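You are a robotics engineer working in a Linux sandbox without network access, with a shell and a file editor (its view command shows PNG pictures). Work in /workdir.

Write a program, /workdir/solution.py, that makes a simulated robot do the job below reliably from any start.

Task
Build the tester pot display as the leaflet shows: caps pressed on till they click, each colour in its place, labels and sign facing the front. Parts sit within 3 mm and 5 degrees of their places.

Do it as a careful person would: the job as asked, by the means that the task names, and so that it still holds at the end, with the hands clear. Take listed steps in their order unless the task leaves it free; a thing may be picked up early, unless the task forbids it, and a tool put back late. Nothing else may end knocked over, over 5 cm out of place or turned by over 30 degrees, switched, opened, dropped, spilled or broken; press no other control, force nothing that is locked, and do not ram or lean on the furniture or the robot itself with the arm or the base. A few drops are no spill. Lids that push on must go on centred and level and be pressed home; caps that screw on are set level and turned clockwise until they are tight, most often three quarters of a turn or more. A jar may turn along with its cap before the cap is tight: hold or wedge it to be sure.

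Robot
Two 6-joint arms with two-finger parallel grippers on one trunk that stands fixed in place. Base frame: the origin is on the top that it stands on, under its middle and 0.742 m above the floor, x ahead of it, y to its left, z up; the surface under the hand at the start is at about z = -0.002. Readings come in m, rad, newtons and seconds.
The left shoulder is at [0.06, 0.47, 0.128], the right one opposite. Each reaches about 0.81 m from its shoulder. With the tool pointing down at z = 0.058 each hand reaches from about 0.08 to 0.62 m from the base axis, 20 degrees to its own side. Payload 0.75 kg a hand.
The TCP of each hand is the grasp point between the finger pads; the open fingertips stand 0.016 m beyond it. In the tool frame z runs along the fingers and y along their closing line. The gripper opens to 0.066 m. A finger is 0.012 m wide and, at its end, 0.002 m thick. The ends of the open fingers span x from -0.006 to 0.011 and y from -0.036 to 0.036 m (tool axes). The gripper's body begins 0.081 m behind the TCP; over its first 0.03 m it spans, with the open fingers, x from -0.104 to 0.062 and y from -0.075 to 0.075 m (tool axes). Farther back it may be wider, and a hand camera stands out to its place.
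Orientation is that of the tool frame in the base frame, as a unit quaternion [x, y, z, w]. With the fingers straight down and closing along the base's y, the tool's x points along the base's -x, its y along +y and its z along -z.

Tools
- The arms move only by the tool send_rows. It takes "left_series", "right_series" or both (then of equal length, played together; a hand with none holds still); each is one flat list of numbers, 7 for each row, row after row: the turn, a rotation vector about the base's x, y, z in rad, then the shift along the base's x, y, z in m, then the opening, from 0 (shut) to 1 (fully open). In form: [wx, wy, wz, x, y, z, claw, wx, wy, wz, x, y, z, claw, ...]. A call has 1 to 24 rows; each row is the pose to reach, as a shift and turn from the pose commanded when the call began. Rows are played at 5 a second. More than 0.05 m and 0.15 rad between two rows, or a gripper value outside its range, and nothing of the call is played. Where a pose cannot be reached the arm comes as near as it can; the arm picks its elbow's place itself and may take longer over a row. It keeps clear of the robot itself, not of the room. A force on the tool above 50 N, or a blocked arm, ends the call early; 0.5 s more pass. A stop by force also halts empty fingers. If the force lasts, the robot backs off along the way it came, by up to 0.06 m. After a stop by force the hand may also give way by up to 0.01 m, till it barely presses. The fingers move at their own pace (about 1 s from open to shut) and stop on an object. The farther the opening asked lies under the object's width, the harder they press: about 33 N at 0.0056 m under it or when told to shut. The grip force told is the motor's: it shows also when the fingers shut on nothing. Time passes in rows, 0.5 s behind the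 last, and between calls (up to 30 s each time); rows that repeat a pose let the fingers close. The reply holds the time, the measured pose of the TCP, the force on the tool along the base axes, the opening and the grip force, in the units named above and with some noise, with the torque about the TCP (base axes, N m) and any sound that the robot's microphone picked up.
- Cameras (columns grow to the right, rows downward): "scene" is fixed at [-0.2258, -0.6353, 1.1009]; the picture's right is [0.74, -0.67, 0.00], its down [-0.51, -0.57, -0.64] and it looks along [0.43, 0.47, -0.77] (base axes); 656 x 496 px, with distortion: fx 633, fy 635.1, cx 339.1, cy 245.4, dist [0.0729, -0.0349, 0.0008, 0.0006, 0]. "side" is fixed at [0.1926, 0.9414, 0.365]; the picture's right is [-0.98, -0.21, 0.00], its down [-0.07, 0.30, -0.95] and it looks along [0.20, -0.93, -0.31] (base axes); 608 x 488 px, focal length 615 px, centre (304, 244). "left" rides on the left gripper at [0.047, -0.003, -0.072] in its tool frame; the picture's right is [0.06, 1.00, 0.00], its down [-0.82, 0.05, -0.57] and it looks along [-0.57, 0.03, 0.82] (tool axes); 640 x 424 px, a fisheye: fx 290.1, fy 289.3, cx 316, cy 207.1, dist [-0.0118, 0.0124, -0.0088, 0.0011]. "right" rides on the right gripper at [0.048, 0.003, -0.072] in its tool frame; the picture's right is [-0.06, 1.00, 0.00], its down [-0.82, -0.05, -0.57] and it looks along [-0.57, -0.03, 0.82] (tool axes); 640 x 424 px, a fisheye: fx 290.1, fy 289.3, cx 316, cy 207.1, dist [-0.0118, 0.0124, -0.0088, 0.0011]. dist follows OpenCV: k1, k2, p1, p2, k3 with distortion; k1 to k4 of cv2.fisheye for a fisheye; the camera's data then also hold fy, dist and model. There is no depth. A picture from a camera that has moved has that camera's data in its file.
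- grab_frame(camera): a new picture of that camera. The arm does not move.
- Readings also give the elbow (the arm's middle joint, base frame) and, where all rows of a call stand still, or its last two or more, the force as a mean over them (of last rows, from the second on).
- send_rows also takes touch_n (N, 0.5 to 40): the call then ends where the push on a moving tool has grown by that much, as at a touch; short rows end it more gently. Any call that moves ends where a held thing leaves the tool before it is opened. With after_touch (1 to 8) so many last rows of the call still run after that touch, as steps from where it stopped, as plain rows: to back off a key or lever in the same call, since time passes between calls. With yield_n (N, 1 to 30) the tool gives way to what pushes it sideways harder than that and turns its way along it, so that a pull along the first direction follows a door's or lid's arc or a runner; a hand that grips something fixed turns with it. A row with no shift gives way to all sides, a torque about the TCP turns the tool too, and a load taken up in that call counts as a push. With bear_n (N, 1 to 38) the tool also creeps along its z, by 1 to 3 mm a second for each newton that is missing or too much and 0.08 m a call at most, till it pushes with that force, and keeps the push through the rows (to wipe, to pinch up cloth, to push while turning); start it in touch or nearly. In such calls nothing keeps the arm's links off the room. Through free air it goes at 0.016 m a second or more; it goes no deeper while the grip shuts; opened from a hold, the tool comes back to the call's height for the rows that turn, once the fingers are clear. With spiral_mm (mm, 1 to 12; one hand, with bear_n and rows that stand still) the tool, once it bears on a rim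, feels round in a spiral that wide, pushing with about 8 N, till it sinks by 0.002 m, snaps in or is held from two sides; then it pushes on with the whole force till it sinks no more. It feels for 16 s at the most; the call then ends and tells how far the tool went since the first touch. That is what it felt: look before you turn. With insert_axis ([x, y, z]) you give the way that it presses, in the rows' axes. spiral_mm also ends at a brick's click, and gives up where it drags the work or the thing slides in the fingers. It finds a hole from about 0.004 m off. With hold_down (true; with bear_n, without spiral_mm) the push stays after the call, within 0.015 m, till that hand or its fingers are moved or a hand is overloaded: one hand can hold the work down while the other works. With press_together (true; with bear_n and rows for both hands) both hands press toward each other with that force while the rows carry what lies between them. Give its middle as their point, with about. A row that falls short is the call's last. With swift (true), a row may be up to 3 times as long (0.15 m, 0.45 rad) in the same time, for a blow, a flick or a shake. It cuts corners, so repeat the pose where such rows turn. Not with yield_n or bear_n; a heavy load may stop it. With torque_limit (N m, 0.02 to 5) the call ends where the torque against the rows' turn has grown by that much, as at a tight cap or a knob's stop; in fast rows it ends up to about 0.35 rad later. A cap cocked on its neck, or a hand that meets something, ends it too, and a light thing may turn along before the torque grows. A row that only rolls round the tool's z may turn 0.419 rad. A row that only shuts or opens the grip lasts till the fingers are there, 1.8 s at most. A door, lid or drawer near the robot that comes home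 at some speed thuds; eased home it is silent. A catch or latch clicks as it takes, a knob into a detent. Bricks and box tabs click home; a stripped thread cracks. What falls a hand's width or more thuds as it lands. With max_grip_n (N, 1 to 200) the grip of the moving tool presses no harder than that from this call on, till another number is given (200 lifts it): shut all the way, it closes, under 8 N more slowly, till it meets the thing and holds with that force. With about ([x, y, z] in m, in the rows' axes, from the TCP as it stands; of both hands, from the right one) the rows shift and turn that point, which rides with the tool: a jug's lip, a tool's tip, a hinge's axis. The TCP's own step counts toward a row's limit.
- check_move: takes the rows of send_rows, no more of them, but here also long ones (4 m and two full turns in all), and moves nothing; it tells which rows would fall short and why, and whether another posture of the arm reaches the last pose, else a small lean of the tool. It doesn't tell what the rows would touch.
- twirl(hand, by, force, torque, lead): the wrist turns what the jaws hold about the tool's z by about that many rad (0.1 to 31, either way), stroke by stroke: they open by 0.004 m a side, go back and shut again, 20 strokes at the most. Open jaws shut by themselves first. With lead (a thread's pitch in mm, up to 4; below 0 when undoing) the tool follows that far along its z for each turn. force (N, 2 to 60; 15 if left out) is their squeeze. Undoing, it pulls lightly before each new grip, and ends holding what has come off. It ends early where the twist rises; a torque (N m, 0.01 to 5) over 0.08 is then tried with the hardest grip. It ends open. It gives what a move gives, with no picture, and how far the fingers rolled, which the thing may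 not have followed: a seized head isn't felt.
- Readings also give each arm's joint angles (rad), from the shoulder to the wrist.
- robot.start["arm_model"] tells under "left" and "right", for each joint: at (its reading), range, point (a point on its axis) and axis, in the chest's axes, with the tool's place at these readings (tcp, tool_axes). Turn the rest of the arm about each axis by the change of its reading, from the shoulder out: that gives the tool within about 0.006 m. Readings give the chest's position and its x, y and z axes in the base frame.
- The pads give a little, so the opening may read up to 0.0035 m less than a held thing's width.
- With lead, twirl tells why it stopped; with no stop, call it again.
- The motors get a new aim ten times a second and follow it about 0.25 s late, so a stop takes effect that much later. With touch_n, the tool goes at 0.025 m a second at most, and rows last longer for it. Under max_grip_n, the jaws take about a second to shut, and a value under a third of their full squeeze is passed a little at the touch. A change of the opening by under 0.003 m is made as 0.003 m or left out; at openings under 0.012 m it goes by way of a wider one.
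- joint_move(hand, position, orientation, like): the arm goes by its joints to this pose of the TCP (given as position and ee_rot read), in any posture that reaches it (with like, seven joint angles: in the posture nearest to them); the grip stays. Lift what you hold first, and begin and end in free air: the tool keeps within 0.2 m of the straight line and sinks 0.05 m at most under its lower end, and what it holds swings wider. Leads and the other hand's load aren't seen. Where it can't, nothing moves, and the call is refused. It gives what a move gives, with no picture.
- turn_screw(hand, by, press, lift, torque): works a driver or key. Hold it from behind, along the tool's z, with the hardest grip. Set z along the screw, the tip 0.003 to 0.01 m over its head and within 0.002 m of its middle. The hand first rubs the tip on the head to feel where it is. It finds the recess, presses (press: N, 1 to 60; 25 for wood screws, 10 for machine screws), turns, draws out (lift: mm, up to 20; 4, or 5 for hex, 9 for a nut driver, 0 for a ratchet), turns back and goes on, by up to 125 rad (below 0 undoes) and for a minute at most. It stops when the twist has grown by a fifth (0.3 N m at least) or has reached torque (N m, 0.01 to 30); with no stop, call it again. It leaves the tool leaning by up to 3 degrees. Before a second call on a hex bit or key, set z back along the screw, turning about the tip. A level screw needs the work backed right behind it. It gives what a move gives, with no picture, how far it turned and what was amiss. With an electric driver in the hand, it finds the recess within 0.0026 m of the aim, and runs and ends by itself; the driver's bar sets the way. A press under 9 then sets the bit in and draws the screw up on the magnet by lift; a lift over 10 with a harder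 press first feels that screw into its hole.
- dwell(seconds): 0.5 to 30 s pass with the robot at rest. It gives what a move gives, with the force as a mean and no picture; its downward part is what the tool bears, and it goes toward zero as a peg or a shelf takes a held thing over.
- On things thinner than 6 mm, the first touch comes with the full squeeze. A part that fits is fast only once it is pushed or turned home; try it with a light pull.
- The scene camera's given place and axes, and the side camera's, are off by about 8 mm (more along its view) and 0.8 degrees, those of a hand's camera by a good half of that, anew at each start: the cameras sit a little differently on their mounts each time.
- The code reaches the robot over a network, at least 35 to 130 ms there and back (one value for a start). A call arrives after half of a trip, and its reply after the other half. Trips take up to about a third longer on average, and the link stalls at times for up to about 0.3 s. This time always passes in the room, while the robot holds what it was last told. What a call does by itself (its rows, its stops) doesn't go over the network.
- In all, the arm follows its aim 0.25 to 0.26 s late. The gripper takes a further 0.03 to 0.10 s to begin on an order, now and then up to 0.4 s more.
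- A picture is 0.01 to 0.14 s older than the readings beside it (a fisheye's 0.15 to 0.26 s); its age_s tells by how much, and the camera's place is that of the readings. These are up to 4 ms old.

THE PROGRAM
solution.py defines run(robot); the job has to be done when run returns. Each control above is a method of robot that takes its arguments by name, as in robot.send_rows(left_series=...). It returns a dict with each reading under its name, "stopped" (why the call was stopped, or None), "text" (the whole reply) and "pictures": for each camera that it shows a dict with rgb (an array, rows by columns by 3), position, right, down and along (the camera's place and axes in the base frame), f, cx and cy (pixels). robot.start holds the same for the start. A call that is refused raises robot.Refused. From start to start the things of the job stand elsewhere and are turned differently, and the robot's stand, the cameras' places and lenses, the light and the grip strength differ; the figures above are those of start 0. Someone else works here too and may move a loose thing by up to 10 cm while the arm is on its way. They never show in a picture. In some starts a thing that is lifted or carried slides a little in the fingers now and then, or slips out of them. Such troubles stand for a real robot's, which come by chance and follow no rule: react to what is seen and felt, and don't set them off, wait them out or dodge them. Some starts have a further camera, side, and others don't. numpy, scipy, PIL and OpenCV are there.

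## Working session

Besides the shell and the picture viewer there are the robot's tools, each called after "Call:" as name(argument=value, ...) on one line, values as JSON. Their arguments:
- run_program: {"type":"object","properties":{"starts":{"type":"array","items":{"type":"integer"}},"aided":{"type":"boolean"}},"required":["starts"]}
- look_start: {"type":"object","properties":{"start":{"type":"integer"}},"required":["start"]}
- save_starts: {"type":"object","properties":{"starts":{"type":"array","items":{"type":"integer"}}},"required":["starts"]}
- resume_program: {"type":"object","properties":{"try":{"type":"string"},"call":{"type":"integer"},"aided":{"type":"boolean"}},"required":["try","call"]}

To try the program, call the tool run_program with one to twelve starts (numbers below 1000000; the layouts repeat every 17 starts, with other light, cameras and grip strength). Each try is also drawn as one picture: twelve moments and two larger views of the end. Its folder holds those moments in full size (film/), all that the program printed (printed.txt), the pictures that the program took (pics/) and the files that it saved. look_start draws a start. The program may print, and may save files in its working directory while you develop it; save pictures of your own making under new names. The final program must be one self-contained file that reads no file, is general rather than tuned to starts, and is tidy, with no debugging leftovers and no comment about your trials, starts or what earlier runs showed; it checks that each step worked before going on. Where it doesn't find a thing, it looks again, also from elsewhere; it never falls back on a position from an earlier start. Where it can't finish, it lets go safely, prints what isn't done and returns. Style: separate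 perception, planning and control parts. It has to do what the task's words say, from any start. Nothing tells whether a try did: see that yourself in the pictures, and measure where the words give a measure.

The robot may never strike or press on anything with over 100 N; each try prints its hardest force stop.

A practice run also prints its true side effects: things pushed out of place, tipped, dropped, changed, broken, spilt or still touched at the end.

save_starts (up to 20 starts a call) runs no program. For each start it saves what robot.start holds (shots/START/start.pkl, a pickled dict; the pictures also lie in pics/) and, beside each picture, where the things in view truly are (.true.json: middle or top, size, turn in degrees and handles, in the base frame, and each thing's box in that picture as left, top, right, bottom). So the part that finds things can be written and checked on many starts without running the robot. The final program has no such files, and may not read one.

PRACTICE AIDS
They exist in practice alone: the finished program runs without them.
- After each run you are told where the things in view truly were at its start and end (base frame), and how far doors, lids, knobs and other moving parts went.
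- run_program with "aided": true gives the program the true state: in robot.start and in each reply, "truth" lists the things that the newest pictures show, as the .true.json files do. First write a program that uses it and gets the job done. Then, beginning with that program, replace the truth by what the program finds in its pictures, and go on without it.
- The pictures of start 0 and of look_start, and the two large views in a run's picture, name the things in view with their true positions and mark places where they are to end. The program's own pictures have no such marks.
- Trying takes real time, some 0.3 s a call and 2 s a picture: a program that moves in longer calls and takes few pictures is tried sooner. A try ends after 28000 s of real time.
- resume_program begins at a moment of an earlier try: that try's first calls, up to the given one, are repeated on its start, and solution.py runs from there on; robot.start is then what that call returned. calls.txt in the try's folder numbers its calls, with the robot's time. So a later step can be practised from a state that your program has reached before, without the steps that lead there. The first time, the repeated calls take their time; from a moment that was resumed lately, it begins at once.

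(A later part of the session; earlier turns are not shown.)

Call:
run_program(starts=[100,101,102,103,104,105,106,107,108,109,110,111])

```text
start 100: the program ran to its end; ended at 1758 s after 1249 calls; force stops 0; side effects: none; picture: runs/048_start100/film.png
truly, at the start (base frame, m): display base middle [0.391, 0.046, 0.008], turned 91.0 degrees; short post middle [0.141, -0.285, 0.033], turned -140.0 degrees; short post middle [0.2, -0.234, 0.033], turned -160.0 degrees; long post middle [0.369, -0.335, 0.066], turned -80.0 degrees; long post middle [0.428, -0.324, 0.066], turned -80.0 degrees; long shelf middle [0.355, -0.177, 0.0], turned 6.0 degrees; short shelf middle [0.155, 0.007, 0.0], turned -61.0 degrees; sign arch middle [0.511, 0.336, 0.043], turned -92.0 degrees; header sign middle [0.585, -0.287, 0.035], turned -101.0 degrees; red tester pot middle [0.369, 0.346, 0.021], turned -85.0 degrees; orange tester pot middle [0.44, 0.43, 0.021], turned -111.0 degrees; yellow tester pot middle [0.194, 0.169, 0.021], turned -78.0 degrees; green tester pot middle [0.352, 0.434, 0.021], turned -9.0 degrees; teal tester pot middle [0.136, 0.33, 0.021], turned -53.0 degrees; blue tester pot middle [0.425, 0.244, 0.021], turned -121.0 degrees; purple tester pot middle [0.268, 0.262, 0.021], turned -98.0 degrees
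truly, at the end (base frame, m): display base middle [0.391, 0.046, 0.008], turned 91.0 degrees; short post middle [0.386, 0.15, 0.043], turned 47.0 degrees; short post middle [0.39, -0.06, 0.043], turned -117.0 degrees; long post middle [0.325, -0.029, 0.071], turned 5.0 degrees; long post middle [0.322, 0.117, 0.071], turned -55.0 degrees; long shelf middle [0.388, 0.045, 0.066], turned -89.0 degrees; short shelf middle [0.324, 0.043, 0.116], turned -89.0 degrees; sign arch middle [0.324, 0.043, 0.161], turned 91.0 degrees; header sign middle [0.324, 0.042, 0.224], turned 91.0 degrees; red tester pot middle [0.452, -0.049, 0.041], turned 92.0 degrees; orange tester pot middle [0.452, 0.014, 0.041], turned 91.0 degrees; yellow tester pot middle [0.451, 0.078, 0.041], turned 92.0 degrees; green tester pot middle [0.45, 0.142, 0.041], turned 91.0 degrees; teal tester pot middle [0.389, -0.02, 0.091], turned 91.0 degrees; blue tester pot middle [0.389, 0.045, 0.091], turned 90.0 degrees; purple tester pot middle [0.388, 0.108, 0.091], turned 91.0 degrees
Setback: the right arm was stopped: stopped in row 6 (right hand): the held thing left the tool; the commanded pose is now the measured one.
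Setback: the left arm was stopped: stopped in row 11 (left hand): the held thing left the tool; the commanded pose is now the measured one.
The display is built.

start 101: the program ran to its end; ended at 1297 s after 1006 calls; force stops 0; side effects: none; picture: runs/048_start101/film.png
truly, at the start (base frame, m): display base middle [0.364, 0.039, 0.012], turned -174.0 degrees; short post middle [0.401, -0.419, 0.037], turned 166.0 degrees; short post middle [0.611, -0.248, 0.037], turned -21.0 degrees; long post middle [0.368, -0.34, 0.07], turned -89.0 degrees; long post middle [0.428, -0.339, 0.07], turned -89.0 degrees; long shelf middle [0.176, -0.143, 0.004], turned 167.0 degrees; short shelf middle [0.092, -0.263, 0.004], turned -164.0 degrees; sign arch middle [0.482, 0.338, 0.047], turned -89.0 degrees; header sign middle [0.543, -0.331, 0.039], turned -93.0 degrees; red tester pot middle [0.322, 0.329, 0.025], turned -56.0 degrees; orange tester pot middle [0.419, 0.42, 0.025], turned -131.0 degrees; yellow tester pot middle [0.316, 0.192, 0.025], turned -96.0 degrees; green tester pot middle [0.306, 0.406, 0.025], turned -104.0 degrees; teal tester pot middle [0.143, 0.334, 0.025], turned -172.0 degrees; blue tester pot middle [0.406, 0.2, 0.025], turned -115.0 degrees; purple tester pot middle [0.16, 0.259, 0.025], turned -61.0 degrees
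truly, at the end (base frame, m): display base middle [0.364, 0.039, 0.012], turned -174.0 degrees; short post middle [0.26, 0.026, 0.047], turned 172.0 degrees; short post middle [0.469, 0.046, 0.047], turned 8.0 degrees; long post middle [0.298, -0.034, 0.075], turned -13.0 degrees; long post middle [0.443, -0.02, 0.075], turned -60.0 degrees; long shelf middle [0.364, 0.036, 0.07], turned 6.0 degrees; short shelf middle [0.371, -0.027, 0.12], turned 6.0 degrees; sign arch middle [0.37, -0.028, 0.165], turned 6.0 degrees; header sign middle [0.371, -0.028, 0.228], turned -174.0 degrees; red tester pot middle [0.453, 0.11, 0.045], turned -174.0 degrees; orange tester pot middle [0.39, 0.103, 0.045], turned -174.0 degrees; yellow tester pot middle [0.326, 0.096, 0.045], turned -174.0 degrees; green tester pot middle [0.263, 0.091, 0.045], turned -174.0 degrees; teal tester pot middle [0.428, 0.042, 0.095], turned -174.0 degrees; blue tester pot middle [0.364, 0.036, 0.095], turned -175.0 degrees; purple tester pot middle [0.3, 0.03, 0.095], turned -175.0 degrees
The display is built.

start 102: the program ran to its end; ended at 1342 s after 984 calls; force stops 0; side effects: none; picture: runs/048_start102/film.png
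truly, at the start (base frame, m): display base middle [0.322, 0.086, 0.011], turned -98.0 degrees; short post middle [0.143, -0.366, 0.036], turned 31.0 degrees; short post middle [0.473, -0.057, 0.036], turned 98.0 degrees; long post middle [0.355, -0.324, 0.069], turned -112.0 degrees; long post middle [0.411, -0.346, 0.069], turned -112.0 degrees; long shelf middle [0.324, -0.128, 0.003], turned 170.0 degrees; short shelf middle [0.303, -0.21, 0.003], turned -8.0 degrees; sign arch middle [0.545, 0.35, 0.046], turned -100.0 degrees; header sign middle [0.621, -0.274, 0.038], turned -107.0 degrees; red tester pot middle [0.41, 0.379, 0.024], turned 64.0 degrees; orange tester pot middle [0.49, 0.446, 0.024], turned -126.0 degrees; yellow tester pot middle [0.177, 0.186, 0.024], turned -88.0 degrees; green tester pot middle [0.407, 0.455, 0.024], turned -134.0 degrees; teal tester pot middle [0.293, 0.471, 0.024], turned -67.0 degrees; blue tester pot middle [0.518, 0.142, 0.024], turned -165.0 degrees; purple tester pot middle [0.226, 0.288, 0.024], turned -66.0 degrees
truly, at the end (base frame, m): display base middle [0.322, 0.086, 0.011], turned -98.0 degrees; short post middle [0.311, -0.017, 0.046], turned -43.0 degrees; short post middle [0.341, 0.19, 0.046], turned 132.0 degrees; long post middle [0.398, 0.15, 0.074], turned 56.0 degrees; long post middle [0.379, 0.005, 0.074], turned 137.0 degrees; long shelf middle [0.325, 0.087, 0.069], turned 82.0 degrees; short shelf middle [0.388, 0.078, 0.119], turned -98.0 degrees; sign arch middle [0.388, 0.077, 0.164], turned -98.0 degrees; header sign middle [0.389, 0.079, 0.227], turned -98.0 degrees; red tester pot middle [0.276, 0.191, 0.044], turned -98.0 degrees; orange tester pot middle [0.267, 0.126, 0.044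], turned -99.0 degrees; yellow tester pot middle [0.258, 0.063, 0.044], turned -97.0 degrees; green tester pot middle [0.249, 0.001, 0.044], turned -98.0 degrees; teal tester pot middle [0.335, 0.149, 0.094], turned -100.0 degrees; blue tester pot middle [0.324, 0.086, 0.094], turned -98.0 degrees; purple tester pot middle [0.315, 0.024, 0.094], turned -98.0 degrees
The display is built.

start 103: the program ran to its end; ended at 1338 s after 1015 calls; force stops 0; side effects: none; picture: runs/048_start103/film.png
truly, at the start (base frame, m): display base middle [0.247, 0.014, 0.011], turned 95.0 degrees; short post middle [0.34, -0.421, 0.036], turned -58.0 degrees; short post middle [0.486, -0.404, 0.036], turned -17.0 degrees; long post middle [0.364, -0.358, 0.069], turned -89.0 degrees; long post middle [0.424, -0.357, 0.069], turned -89.0 degrees; long shelf middle [0.381, -0.195, 0.003], turned 0.0 degrees; short shelf middle [0.114, -0.248, 0.003], turned 171.0 degrees; sign arch middle [0.471, 0.319, 0.046], turned -89.0 degrees; header sign middle [0.556, -0.291, 0.038], turned -93.0 degrees; red tester pot middle [0.303, 0.326, 0.024], turned -68.0 degrees; orange tester pot middle [0.379, 0.399, 0.024], turned -114.0 degrees; yellow tester pot middle [0.102, 0.173, 0.024], turned 3.0 degrees; green tester pot middle [0.304, 0.392, 0.024], turned -86.0 degrees; teal tester pot middle [0.166, 0.33, 0.024], turned -81.0 degrees; blue tester pot middle [0.39, 0.178, 0.024], turned -162.0 degrees; purple tester pot middle [0.237, 0.246, 0.024], turned -111.0 degrees
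truly, at the end (base frame, m): display base middle [0.247, 0.014, 0.011], turned 95.0 degrees; short post middle [0.254, -0.091, 0.046], turned -10.0 degrees; short post middle [0.234, 0.118, 0.046], turned -89.0 degrees; long post middle [0.187, -0.065, 0.074], turned 6.0 degrees; long post middle [0.173, 0.081, 0.074], turned -18.0 degrees; long shelf middle [0.244, 0.014, 0.069], turned 95.0 degrees; short shelf middle [0.181, 0.007, 0.119], turned -85.0 degrees; sign arch middle [0.181, 0.007, 0.164], turned 95.0 degrees; header sign middle [0.181, 0.006, 0.227], turned 95.0 degrees; red tester pot middle [0.317, -0.076, 0.044], turned 95.0 degrees; orange tester pot middle [0.31, -0.012, 0.044], turned 95.0 degrees; yellow tester pot middle [0.304, 0.052, 0.044], turned 96.0 degrees; green tester pot middle [0.299, 0.114, 0.044], turned 96.0 degrees; teal tester pot middle [0.25, -0.051, 0.094], turned 94.0 degrees; blue tester pot middle [0.245, 0.014, 0.094], turned 96.0 degrees; purple tester pot middle [0.238, 0.078, 0.094], turned 96.0 degrees
The display is built.

start 104: the program ran to its end; ended at 1366 s after 1034 calls; force stops 0; side effects: none; picture: runs/048_start104/film.png
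truly, at the start (base frame, m): display base middle [0.372, -0.075, 0.009], turned -12.0 degrees; short post middle [0.185, -0.197, 0.035], turned -171.0 degrees; short post middle [0.494, -0.577, 0.035], turned 160.0 degrees; long post middle [0.326, -0.478, 0.067], turned -89.0 degrees; long post middle [0.386, -0.478, 0.067], turned -89.0 degrees; long shelf middle [0.376, -0.238, 0.001], turned 171.0 degrees; short shelf middle [0.272, -0.377, 0.001], turned -7.0 degrees; sign arch middle [0.5, 0.155, 0.044], turned -97.0 degrees; header sign middle [0.536, -0.446, 0.036], turned -63.0 degrees; red tester pot middle [0.351, 0.178, 0.022], turned -94.0 degrees; orange tester pot middle [0.446, 0.269, 0.022], turned -121.0 degrees; yellow tester pot middle [0.174, 0.02, 0.022], turned -85.0 degrees; green tester pot middle [0.362, 0.277, 0.022], turned -93.0 degrees; teal tester pot middle [0.192, 0.321, 0.022], turned 143.0 degrees; blue tester pot middle [0.422, 0.12, 0.022], turned -104.0 degrees; purple tester pot middle [0.267, 0.205, 0.022], turned 47.0 degrees
truly, at the end (base frame, m): display base middle [0.372, -0.075, 0.009], turned -12.0 degrees; short post middle [0.27, -0.051, 0.045], turned 153.0 degrees; short post middle [0.476, -0.093, 0.045], turned -44.0 degrees; long post middle [0.314, 0.005, 0.072], turned -6.0 degrees; long post middle [0.457, -0.025, 0.072], turned 174.0 degrees; long shelf middle [0.373, -0.072, 0.067], turned 168.0 degrees; short shelf middle [0.387, -0.009, 0.117], turned 168.0 degrees; sign arch middle [0.386, -0.01, 0.162], turned -12.0 degrees; header sign middle [0.387, -0.01, 0.225], turned -11.0 degrees; red tester pot middle [0.265, -0.115, 0.042], turned -11.0 degrees; orange tester pot middle [0.329, -0.128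, 0.042], turned -12.0 degrees; yellow tester pot middle [0.391, -0.142, 0.042], turned -11.0 degrees; green tester pot middle [0.454, -0.154, 0.042], turned -13.0 degrees; teal tester pot middle [0.311, -0.059, 0.092], turned -11.0 degrees; blue tester pot middle [0.374, -0.071, 0.092], turned -12.0 degrees; purple tester pot middle [0.438, -0.085, 0.092], turned -11.0 degrees
The display is built.

start 105: the program ran to its end; ended at 1663 s after 1218 calls; force stops 0; side effects: none; picture: runs/048_start105/film.png
truly, at the start (base frame, m): display base middle [0.314, -0.048, 0.004], turned -177.0 degrees; short post middle [0.346, -0.474, 0.03], turned 70.0 degrees; short post middle [0.498, -0.223, 0.03], turned 19.0 degrees; long post middle [0.402, -0.4, 0.062], turned -91.0 degrees; long post middle [0.462, -0.402, 0.062], turned -91.0 degrees; long shelf middle [0.335, -0.23, -0.004], turned 11.0 degrees; short shelf middle [0.334, -0.318, -0.004], turned 5.0 degrees; sign arch middle [0.478, 0.279, 0.039], turned -86.0 degrees; header sign middle [0.589, -0.336, 0.031], turned -99.0 degrees; red tester pot middle [0.321, 0.255, 0.017], turned -41.0 degrees; orange tester pot middle [0.396, 0.366, 0.017], turned -113.0 degrees; yellow tester pot middle [0.153, 0.096, 0.017], turned 119.0 degrees; green tester pot middle [0.304, 0.358, 0.017], turned -15.0 degrees; teal tester pot middle [0.175, 0.347, 0.017], turned -77.0 degrees; blue tester pot middle [0.464, 0.126, 0.017], turned 49.0 degrees; purple tester pot middle [0.189, 0.269, 0.017], turned -67.0 degrees
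truly, at the end (base frame, m): display base middle [0.314, -0.048, 0.004], turned -177.0 degrees; short post middle [0.21, -0.057, 0.04], turned 128.0 degrees; short post middle [0.42, -0.047, 0.04], turned 58.0 degrees; long post middle [0.39, -0.112, 0.067], turned -87.0 degrees; long post middle [0.245, -0.119, 0.067], turned -88.0 degrees; long shelf middle [0.315, -0.052, 0.062], turned 3.0 degrees; short shelf middle [0.318, -0.116, 0.112], turned 3.0 degrees; sign arch middle [0.317, -0.115, 0.157], turned -177.0 degrees; header sign middle [0.318, -0.115, 0.22], turned -177.0 degrees; red tester pot middle [0.407, 0.017, 0.037], turned -179.0 degrees; orange tester pot middle [0.344, 0.014, 0.037], turned -175.0 degrees; yellow tester pot middle [0.28, 0.01, 0.037], turned -178.0 degrees; green tester pot middle [0.216, 0.007, 0.037], turned -177.0 degrees; teal tester pot middle [0.379, -0.048, 0.087], turned -179.0 degrees; blue tester pot middle [0.316, -0.051, 0.087], turned -178.0 degrees; purple tester pot middle [0.251, -0.054, 0.087], turned -179.0 degrees
Setback: the blue is not where it was.
Setback: the left arm was stopped: stopped in row 6 (left hand): the held thing left the tool; the commanded pose is now the measured one.
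The display is built.

start 106: the program ran to its end; ended at 1311 s after 1013 calls; force stops 0; side effects: none; picture: runs/048_start106/film.png
truly, at the start (base frame, m): display base middle [0.391, -0.112, 0.009], turned -75.0 degrees; short post middle [0.568, -0.555, 0.035], turned 171.0 degrees; short post middle [0.119, -0.307, 0.035], turned 75.0 degrees; long post middle [0.506, -0.522, 0.067], turned -86.0 degrees; long post middle [0.566, -0.518, 0.067], turned -86.0 degrees; long shelf middle [0.147, -0.157, 0.001], turned -120.0 degrees; short shelf middle [0.403, -0.35, 0.001], turned 5.0 degrees; sign arch middle [0.471, 0.179, 0.044], turned -84.0 degrees; header sign middle [0.673, -0.42, 0.036], turned -101.0 degrees; red tester pot middle [0.325, 0.167, 0.022], turned -75.0 degrees; orange tester pot middle [0.391, 0.245, 0.022], turned -127.0 degrees; yellow tester pot middle [0.251, 0.076, 0.022], turned -15.0 degrees; green tester pot middle [0.316, 0.243, 0.022], turned -110.0 degrees; teal tester pot middle [0.236, 0.226, 0.022], turned -47.0 degrees; blue tester pot middle [0.409, 0.085, 0.022], turned -117.0 degrees; purple tester pot middle [0.167, 0.097, 0.022], turned -38.0 degrees
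truly, at the end (base frame, m): display base middle [0.391, -0.112, 0.009], turned -75.0 degrees; short post middle [0.42, -0.212, 0.045], turned -120.0 degrees; short post middle [0.367, -0.009, 0.045], turned -36.0 degrees; long post middle [0.437, -0.024, 0.072], turned 3.0 degrees; long post middle [0.474, -0.165, 0.072], turned -9.0 degrees; long shelf middle [0.393, -0.111, 0.067], turned -75.0 degrees; short shelf middle [0.456, -0.094, 0.117], turned -75.0 degrees; sign arch middle [0.456, -0.095, 0.162], turned -75.0 degrees; header sign middle [0.456, -0.095, 0.225], turned -76.0 degrees; red tester pot middle [0.308, -0.035, 0.042], turned -76.0 degrees; orange tester pot middle [0.323, -0.096, 0.042], turned -76.0 degrees; yellow tester pot middle [0.341, -0.158, 0.042], turned -74.0 degrees; green tester pot middle [0.357, -0.219, 0.042], turned -75.0 degrees; teal tester pot middle [0.378, -0.049, 0.092], turned -76.0 degrees; blue tester pot middle [0.392, -0.111, 0.092], turned -75.0 degrees; purple tester pot middle [0.408, -0.174, 0.092], turned -76.0 degrees
The display is built.

start 107: the program ran to its end; ended at 1425 s after 1074 calls; force stops 0; side effects: none; picture: runs/048_start107/film.png
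truly, at the start (base frame, m): display base middle [0.331, -0.003, 0.004], turned 3.0 degrees; short post middle [0.2, -0.255, 0.029], turned 80.0 degrees; short post middle [0.356, -0.144, 0.029], turned 47.0 degrees; long post middle [0.338, -0.432, 0.062], turned -94.0 degrees; long post middle [0.397, -0.436, 0.062], turned -94.0 degrees; long shelf middle [0.386, -0.222, -0.004], turned -2.0 degrees; short shelf middle [0.284, -0.342, -0.004], turned 4.0 degrees; sign arch middle [0.456, 0.285, 0.039], turned -86.0 degrees; header sign middle [0.603, -0.353, 0.031], turned -59.0 degrees; red tester pot middle [0.295, 0.28, 0.017], turned -60.0 degrees; orange tester pot middle [0.371, 0.371, 0.017], turned -112.0 degrees; yellow tester pot middle [0.133, 0.081, 0.017], turned 131.0 degrees; green tester pot middle [0.305, 0.359, 0.017], turned -83.0 degrees; teal tester pot middle [0.147, 0.321, 0.017], turned -21.0 degrees; blue tester pot middle [0.381, 0.184, 0.017], turned -120.0 degrees; purple tester pot middle [0.233, 0.222, 0.017], turned -78.0 degrees
truly, at the end (base frame, m): display base middle [0.331, -0.003, 0.004], turned 3.0 degrees; short post middle [0.436, 0.007, 0.039], turned -74.0 degrees; short post middle [0.226, -0.006, 0.039], turned 50.0 degrees; long post middle [0.254, 0.059, 0.067], turned 177.0 degrees; long post middle [0.4, 0.069, 0.067], turned -162.0 degrees; long shelf middle [0.331, 0.001, 0.061], turned 4.0 degrees; short shelf middle [0.327, 0.064, 0.111], turned -177.0 degrees; sign arch middle [0.326, 0.064, 0.156], turned -177.0 degrees; header sign middle [0.327, 0.064, 0.219], turned 4.0 degrees; red tester pot middle [0.239, -0.069, 0.037], turned 3.0 degrees; orange tester pot middle [0.302, -0.065, 0.037],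 turned 3.0 degrees; yellow tester pot middle [0.366, -0.062, 0.037], turned 4.0 degrees; green tester pot middle [0.429, -0.058, 0.037], turned 3.0 degrees; teal tester pot middle [0.267, -0.003, 0.086], turned 2.0 degrees; blue tester pot middle [0.332, 0.0, 0.086], turned 3.0 degrees; purple tester pot middle [0.396, 0.005, 0.086], turned 3.0 degrees
The display is built.

start 108: the program ran to its end; ended at 1349 s after 1014 calls; force stops 0; side effects: none; picture: runs/048_start108/film.png
truly, at the start (base frame, m): display base middle [0.382, 0.034, 0.008], turned -99.0 degrees; short post middle [0.431, -0.269, 0.034], turned 87.0 degrees; short post middle [0.184, -0.196, 0.034], turned 30.0 degrees; long post middle [0.408, -0.346, 0.066], turned -84.0 degrees; long post middle [0.468, -0.34, 0.066], turned -84.0 degrees; long shelf middle [0.203, 0.046, 0.0], turned -99.0 degrees; short shelf middle [0.315, -0.219, 0.0], turned -24.0 degrees; sign arch middle [0.505, 0.361, 0.043], turned -92.0 degrees; header sign middle [0.576, -0.291, 0.035], turned -78.0 degrees; red tester pot middle [0.354, 0.356, 0.021], turned -73.0 degrees; orange tester pot middle [0.43, 0.455, 0.021], turned -123.0 degrees; yellow tester pot middle [0.265, 0.237, 0.021], turned -119.0 degrees; green tester pot middle [0.356, 0.451, 0.021], turned -116.0 degrees; teal tester pot middle [0.193, 0.361, 0.021], turned 157.0 degrees; blue tester pot middle [0.428, 0.266, 0.021], turned -15.0 degrees; purple tester pot middle [0.18, 0.269, 0.021], turned -86.0 degrees
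truly, at the end (base frame, m): display base middle [0.382, 0.034, 0.008], turned -99.0 degrees; short post middle [0.369, -0.071, 0.044], turned 96.0 degrees; short post middle [0.402, 0.136, 0.044], turned 89.0 degrees; long post middle [0.437, -0.049, 0.071], turned -56.0 degrees; long post middle [0.46, 0.095, 0.071], turned 74.0 degrees; long shelf middle [0.385, 0.032, 0.066], turned -99.0 degrees; short shelf middle [0.449, 0.022, 0.116], turned -99.0 degrees; sign arch middle [0.449, 0.022, 0.161], turned 81.0 degrees; header sign middle [0.449, 0.022, 0.224], turned -99.0 degrees; red tester pot middle [0.337, 0.138, 0.041], turned -100.0 degrees; orange tester pot middle [0.327, 0.076, 0.041], turned -99.0 degrees; yellow tester pot middle [0.318, 0.012, 0.041], turned -98.0 degrees; green tester pot middle [0.307, -0.051, 0.041], turned -99.0 degrees; teal tester pot middle [0.395, 0.094, 0.091], turned -99.0 degrees; blue tester pot middle [0.383, 0.031, 0.091], turned -99.0 degrees; purple tester pot middle [0.375, -0.03, 0.091], turned -99.0 degrees
The display is built.

start 109: the program ran to its end; ended at 1365 s after 1064 calls; force stops 0; side effects: none; picture: runs/048_start109/film.png
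truly, at the start (base frame, m): display base middle [0.22, 0.061, 0.003], turned -158.0 degrees; short post middle [0.091, -0.156, 0.029], turned 21.0 degrees; short post middle [0.088, -0.277, 0.029], turned 142.0 degrees; long post middle [0.371, -0.325, 0.061], turned -80.0 degrees; long post middle [0.43, -0.315, 0.061], turned -80.0 degrees; long shelf middle [0.344, -0.129, -0.005], turned 6.0 degrees; short shelf middle [0.285, -0.232, -0.005], turned 5.0 degrees; sign arch middle [0.445, 0.364, 0.038], turned -87.0 degrees; header sign middle [0.611, -0.252, 0.03], turned -107.0 degrees; red tester pot middle [0.302, 0.352, 0.016], turned -46.0 degrees; orange tester pot middle [0.374, 0.456, 0.016], turned -109.0 degrees; yellow tester pot middle [0.231, 0.271, 0.016], turned -71.0 degrees; green tester pot middle [0.307, 0.431, 0.016], turned -103.0 degrees; teal tester pot middle [0.207, 0.425, 0.016], turned 32.0 degrees; blue tester pot middle [0.375, 0.282, 0.016], turned 45.0 degrees; purple tester pot middle [0.172, 0.34, 0.016], turned -61.0 degrees
truly, at the end (base frame, m): display base middle [0.22, 0.061, 0.003], turned -158.0 degrees; short post middle [0.318, 0.098, 0.039], turned 56.0 degrees; short post middle [0.124, 0.019, 0.039], turned 80.0 degrees; long post middle [0.312, 0.027, 0.066], turned -56.0 degrees; long post middle [0.178, -0.029, 0.066], turned -79.0 degrees; long shelf middle [0.221, 0.058, 0.061], turned -158.0 degrees; short shelf middle [0.245, 0.0, 0.111], turned 22.0 degrees; sign arch middle [0.245, -0.001, 0.156], turned -158.0 degrees; header sign middle [0.246, -0.001, 0.219], turned -158.0 degrees; red tester pot middle [0.286, 0.153, 0.036], turned -159.0 degrees; orange tester pot middle [0.226, 0.13, 0.036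], turned -158.0 degrees; yellow tester pot middle [0.167, 0.105, 0.036], turned -158.0 degrees; green tester pot middle [0.108, 0.081, 0.036], turned -157.0 degrees; teal tester pot middle [0.279, 0.083, 0.086], turned -158.0 degrees; blue tester pot middle [0.221, 0.059, 0.086], turned -159.0 degrees; purple tester pot middle [0.161, 0.035, 0.086], turned -158.0 degrees
Setback: the blue is not where it was.
The display is built.

start 110: the program ran to its end; ended at 1428 s after 1050 calls; force stops 0; side effects: none; picture: runs/048_start110/film.png
truly, at the start (base frame, m): display base middle [0.327, 0.04, 0.013], turned 3.0 degrees; short post middle [0.149, -0.264, 0.039], turned -29.0 degrees; short post middle [0.466, -0.501, 0.039], turned -89.0 degrees; long post middle [0.359, -0.38, 0.071], turned -91.0 degrees; long post middle [0.419, -0.381, 0.071], turned -91.0 degrees; long shelf middle [0.278, -0.153, 0.005], turned 6.0 degrees; short shelf middle [0.273, -0.27, 0.005], turned -14.0 degrees; sign arch middle [0.524, 0.285, 0.048], turned -96.0 degrees; header sign middle [0.523, -0.388, 0.04], turned -96.0 degrees; red tester pot middle [0.349, 0.309, 0.026], turned 92.0 degrees; orange tester pot middle [0.463, 0.37, 0.026], turned -22.0 degrees; yellow tester pot middle [0.14, 0.172, 0.026], turned -58.0 degrees; green tester pot middle [0.381, 0.396, 0.026], turned -100.0 degrees; teal tester pot middle [0.196, 0.293, 0.026], turned -62.0 degrees; blue tester pot middle [0.454, 0.184, 0.026], turned -123.0 degrees; purple tester pot middle [0.278, 0.293, 0.026], turned -97.0 degrees
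truly, at the end (base frame, m): display base middle [0.327, 0.04, 0.013], turned 3.0 degrees; short post middle [0.222, 0.039, 0.048], turned -78.0 degrees; short post middle [0.432, 0.048, 0.048], turned 130.0 degrees; long post middle [0.251, 0.104, 0.076], turned -27.0 degrees; long post middle [0.397, 0.11, 0.076], turned 92.0 degrees; long shelf middle [0.328, 0.043, 0.071], turned -178.0 degrees; short shelf middle [0.325, 0.106, 0.121], turned -177.0 degrees; sign arch middle [0.324, 0.107, 0.166], turned -178.0 degrees; header sign middle [0.325, 0.106, 0.229], turned 2.0 degrees; red tester pot middle [0.234, -0.025, 0.046], turned 2.0 degrees; orange tester pot middle [0.298, -0.023, 0.046], turned 4.0 degrees; yellow tester pot middle [0.362, -0.018, 0.046], turned 3.0 degrees; green tester pot middle [0.425, -0.016, 0.046], turned 2.0 degrees; teal tester pot middle [0.263, 0.039, 0.096], turned 2.0 degrees; blue tester pot middle [0.328, 0.043, 0.096], turned 2.0 degrees; purple tester pot middle [0.392, 0.044, 0.096], turned 2.0 degrees
The display is built.

start 111: the program ran to its end; ended at 1317 s after 1012 calls; force stops 0; side effects: none; picture: runs/048_start111/film.png
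truly, at the start (base frame, m): display base middle [0.251, 0.027, 0.009], turned 170.0 degrees; short post middle [0.443, -0.484, 0.034], turned 93.0 degrees; short post middle [0.634, -0.348, 0.034], turned 5.0 degrees; long post middle [0.361, -0.41, 0.067], turned -93.0 degrees; long post middle [0.421, -0.414, 0.067], turned -93.0 degrees; long shelf middle [0.315, -0.189, 0.001], turned -28.0 degrees; short shelf middle [0.222, -0.307, 0.001], turned 173.0 degrees; sign arch middle [0.527, 0.246, 0.044], turned -94.0 degrees; header sign middle [0.548, -0.372, 0.036], turned -94.0 degrees; red tester pot middle [0.346, 0.254, 0.022], turned -81.0 degrees; orange tester pot middle [0.453, 0.339, 0.022], turned -148.0 degrees; yellow tester pot middle [0.25, 0.183, 0.022], turned -103.0 degrees; green tester pot middle [0.372, 0.356, 0.022], turned -85.0 degrees; teal tester pot middle [0.213, 0.352, 0.022], turned -80.0 degrees; blue tester pot middle [0.47, 0.079, 0.022], turned -134.0 degrees; purple tester pot middle [0.172, 0.25, 0.022], turned 113.0 degrees
truly, at the end (base frame, m): display base middle [0.251, 0.027, 0.009], turned 170.0 degrees; short post middle [0.148, 0.043, 0.044], turned 94.0 degrees; short post middle [0.355, 0.005, 0.044], turned 43.0 degrees; long post middle [0.312, -0.052, 0.072], turned -17.0 degrees; long post middle [0.168, -0.026, 0.072], turned -89.0 degrees; long shelf middle [0.251, 0.024, 0.067], turned -10.0 degrees; short shelf middle [0.241, -0.039, 0.117], turned 170.0 degrees; sign arch middle [0.239, -0.039, 0.162], turned -10.0 degrees; header sign middle [0.239, -0.04, 0.225], turned 170.0 degrees; red tester pot middle [0.357, 0.071, 0.042], turned 170.0 degrees; orange tester pot middle [0.294, 0.082,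 0.042], turned 170.0 degrees; yellow tester pot middle [0.231, 0.093, 0.042], turned 170.0 degrees; green tester pot middle [0.168, 0.104, 0.042], turned 169.0 degrees; teal tester pot middle [0.314, 0.012, 0.092], turned 168.0 degrees; blue tester pot middle [0.251, 0.022, 0.092], turned 169.0 degrees; purple tester pot middle [0.189, 0.036, 0.092], turned 169.0 degrees
The display is built.
```

```bash
cd /workdir && ls runs/048_start100 runs/048_start100/film | head -50; cat dev/ends.py; cat src/48_leaflet.py | head -120
```

```text
runs/048_start100:
calls.txt
film
film.png
pics
printed.txt
solution.py

runs/048_start100/film:
00_0s.png
01_46s.png
02_90s.png
03_145s.png
04_238s.png
05_386s.png
06_620s.png
07_770s.png
08_948s.png
09_1166s.png
10_1439s.png
11_1758s.png
"""ends.py RUNPREFIX [k]: one of the last front pictures of each try, upright -> view/a.png"""
import sys,glob,os,json,cv2,numpy as np
k=int(sys.argv[2]) if len(sys.argv)>2 else -3; ims=[]
for d in sorted(glob.glob(f'/workdir/runs/{sys.argv[1]}*')):
    F=sorted([f for f in glob.glob(d+'/pics/*.json') if 'true' not in f],key=lambda f:int(os.path.basename(f).split('_')[0]))
    f=F[k]; P=json.load(open(f)); im=cv2.imread(f[:-4]+'png')
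    a=np.degrees(np.arctan2(P['right'][2],-P['down'][2])); c=(P['cx'],P['cy']+90)
    M=cv2.getRotationMatrix2D((P['cx'],P['cy']-75),a,1.1); M[:,2]+=[190-P['cx'],165-P['cy']+75]
    o=cv2.warpAffine(im,M,(380,330)); o=(255*(o/255.)**.7).astype(np.uint8); cv2.putText(o,d.split('start')[-1],(4,22),0,.8,(0,255,255),2); ims.append(o)
while len(ims)%4: ims.append(0*ims[0])
cv2.imwrite('/workdir/view/a.png',np.vstack([np.hstack(ims[i:i+4]) for i in range(0,len(ims),4)]))


# ======================================================================================
# Planning: the leaflet's steps
# ======================================================================================

SIGN_SLANT = 4 * DEG


@dataclass(eq=False)
class Step:
    """A part's seat on the base, the part that carries it, and how far it goes in."""
    name: str
    kind: Kind
    seat: np.ndarray
    support: str
    depth: float
    rest: np.ndarray = field(default_factory=lambda: np.eye(4))

    @property
    def feet(self):
        """The points of the part that first meet its seat."""
        half = {SHELVES["long shelf"]: SHORT_SOCKET[0], SIGN: SIGN_SIZE[0] / 2}.get(self.kind, LONG_SOCKET[0])
        return np.zeros((1, 3)) if self.kind.period == 0 else np.array([[-half, 0, 0], [half, 0, 0]])

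    def way_in(self, seat, level, shoulder):
        """The part's pose at a height above its seat. The sign goes in corner first, then along to the slot's end."""
        if self.support != "arch":
            return seat @ shift(z=level)
        levels, toward_arm = np.array([0, 5.3, 10, 13]) * MM, np.copysign(1, carry(invert(seat), shoulder)[0])
        return (seat @ shift(toward_arm * np.interp(level, levels, [0, 2, 2, -3.5]) * MM, 0, level)
                @ turn(1, toward_arm * np.interp(level, levels, [0, 1, 1, 1]) * SIGN_SLANT))

    @property
    def play(self):
        """How far to the side to feel for the seat, where the part does not go in."""
        return {SIGN: 0.8 * MM, POT: 3 * MM}.get(self.kind, 1.8 * MM)

    @property
    def drop(self):
        """How high over its seat the part may be let go, as it is then guided the rest of the way."""
        return 8 * MM if self.kind is SIGN else np.clip(self.depth - 12 * MM, 3 * MM, 8 * MM)

    @property
    def pushes(self):
        """How often to push on where the part stalls; the sign has no chamfer that would lead it in."""
        return 2 if self.kind is SIGN else 3


def leaflet_steps():
    """What the leaflet shows, in its order. Seats are poses in the frame of the display's base."""
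    def pots(names, y, z, support):
        return [Step(name, POT, shift(x, y, z - RECESS_DEPTH), support, RECESS_DEPTH)
                for name, x in zip(names, row_of(len(names)))]

    def pair(kind, socket, z, support, depth):
        return [Step(kind.name, kind, shift(side * socket[0], socket[1], z), support, depth) for side in (-1, 1)]

    def single(kind, y, z, support, depth):
        return [Step(kind.name, kind, shift(0, y, z), support, depth)]

    names, foot = list(PAINTS), BASE_SIZE[2] - SOCKET_DEPTH
    low, high = (foot + shoulder + SHELF_THICKNESS for shoulder, _ in POST_SIZES.values())
    short_peg, long_peg = (height - shoulder for shoulder, height in POST_SIZES.values())
    return (pots(names[:4], FRONT_ROW, BASE_SIZE[2], "base")
            + pair(POSTS["short post"], SHORT_SOCKET, foot, "base", SOCKET_DEPTH)
            + single(SHELVES["long shelf"], SHORT_SOCKET[1], low - SHELF_THICKNESS, "base", short_peg)
            + pair(CAP, SHORT_SOCKET, low, "long shelf", short_peg - SHELF_THICKNESS)
            + pots(names[4:7], SHORT_SOCKET[1], low, "long shelf")
            + pair(POSTS["long post"], LONG_SOCKET, foot, "base", SOCKET_DEPTH)
            + single(SHELVES["short shelf"], LONG_SOCKET[1], high - SHELF_THICKNESS, "base", long_peg)
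            + pots(names[7:], LONG_SOCKET[1], high, "short shelf")
            + single(ARCH, LONG_SOCKET[1], high, "short shelf", long_peg - SHELF_THICKNESS)
            + single(SIGN, LONG_SOCKET[1], high + ARCH_HEIGHT - SLOT_DEPTH, "arch",
                     SLOT_DEPTH + SIGN_SLANT * SIGN_SIZE[0] / 2))
```

```bash
cd /workdir && python dev/ends.py 048
```

```text
(no output)
```

View /workdir/view/a.png

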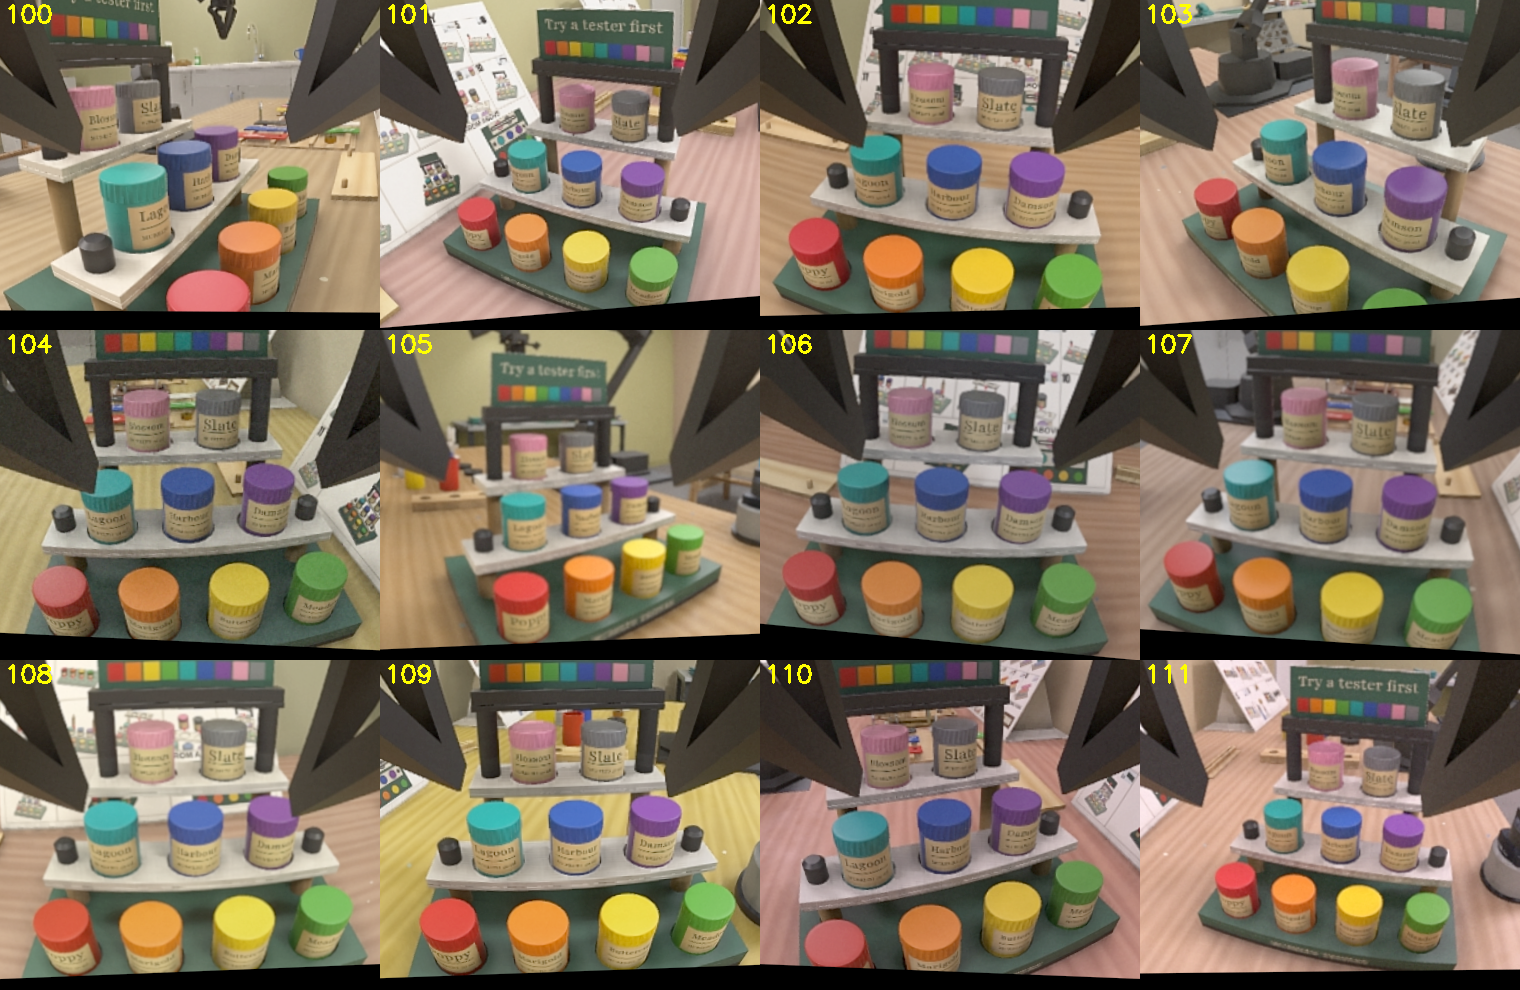

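View /workdir/runs/048_start100/film.png

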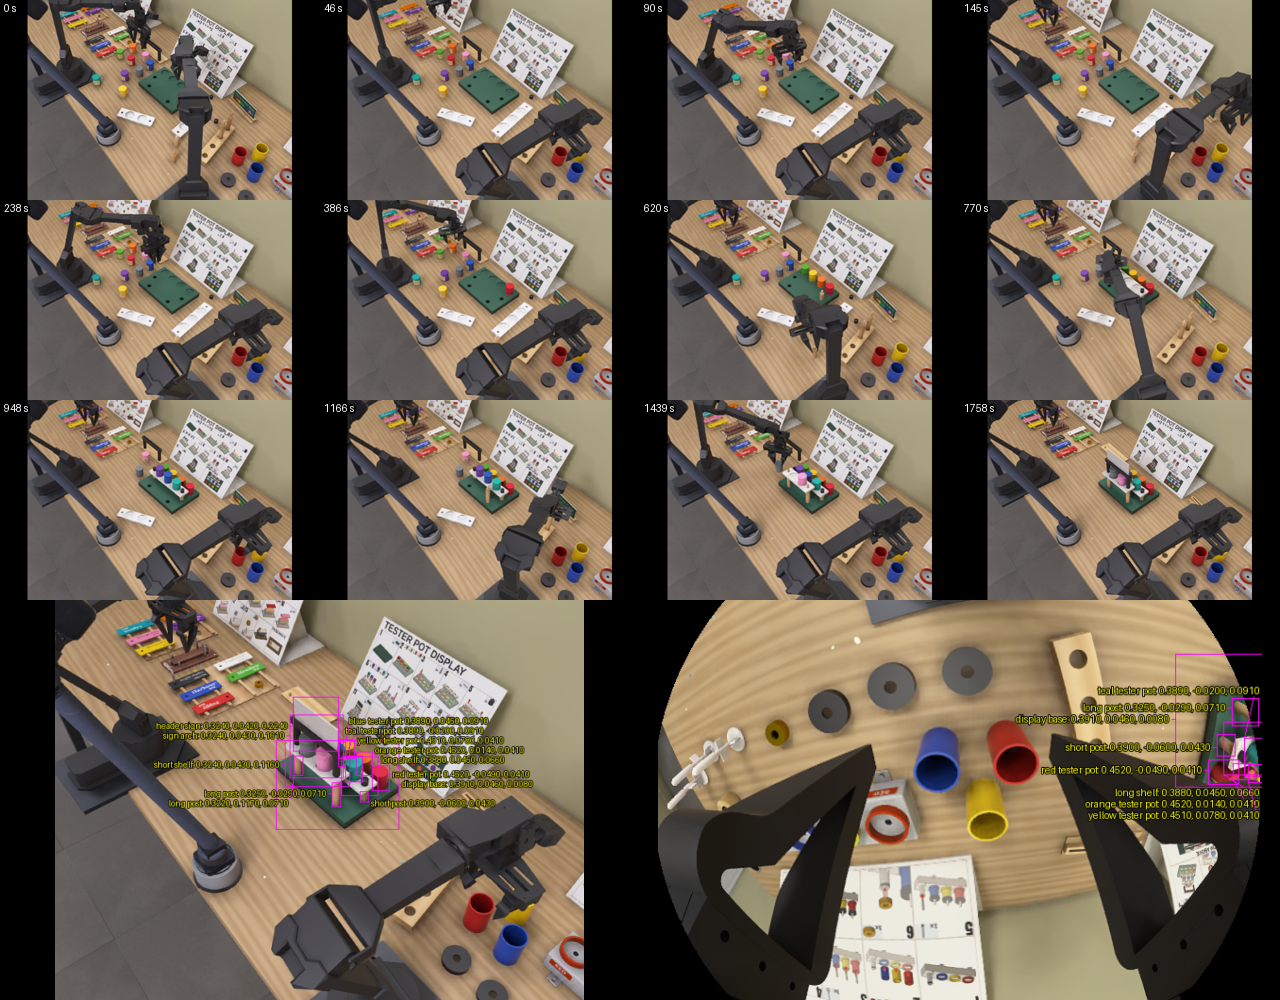

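```bash
cd /workdir && cmp solution.py runs/048_start100/solution.py && echo same; ls runs/048_start100/pics | tail -8; grep -n -E "^(FRONT_ROW|SHORT_SOCKET|LONG_SOCKET|.*PITCH.*) *[=,]" solution.py; grep -n -A3 "def row_of" solution.py; grep -n -E "SHORT_SOCKET.*=|FRONT_ROW.*=" solution.py | head; tail -5 runs/048_start100/calls.txt; grep -c -i -E "snap|click" runs/048_start1*/calls.txt
```

```text
same
970_left.json
970_left.png
977_right.json
977_right.png
986_left.json
986_left.png
990_left.json
990_left.png
362:PITCH, FRONT_ROW = 64 * MM, -61 * MM
363:SHORT_SOCKET, LONG_SOCKET = (105 * MM, 3 * MM), (73 * MM, 67 * MM)
376:def row_of(count):
377-    return (np.arange(count) - (count - 1) / 2) * PITCH
378-
379-
362:PITCH, FRONT_ROW = 64 * MM, -61 * MM
363:SHORT_SOCKET, LONG_SOCKET = (105 * MM, 3 * MM), (73 * MM, 67 * MM)
385:        shape.circle(RECESS_RADIUS, height, x, FRONT_ROW, sunk=True)
1245 1751.2 s joint_move
1246 1752.2 s dwell
1247 1752.3 s grab_frame
1248 1757.5 s send_rows
1249 1758.2 s joint_move
runs/048_start100/calls.txt:0
runs/048_start101/calls.txt:0
runs/048_start102/calls.txt:0
runs/048_start103/calls.txt:0
runs/048_start104/calls.txt:0
runs/048_start105/calls.txt:0
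runs/048_start106/calls.txt:0
runs/048_start107/calls.txt:0
runs/048_start108/calls.txt:0
runs/048_start109/calls.txt:0
runs/048_start110/calls.txt:0
runs/048_start111/calls.txt:0
```

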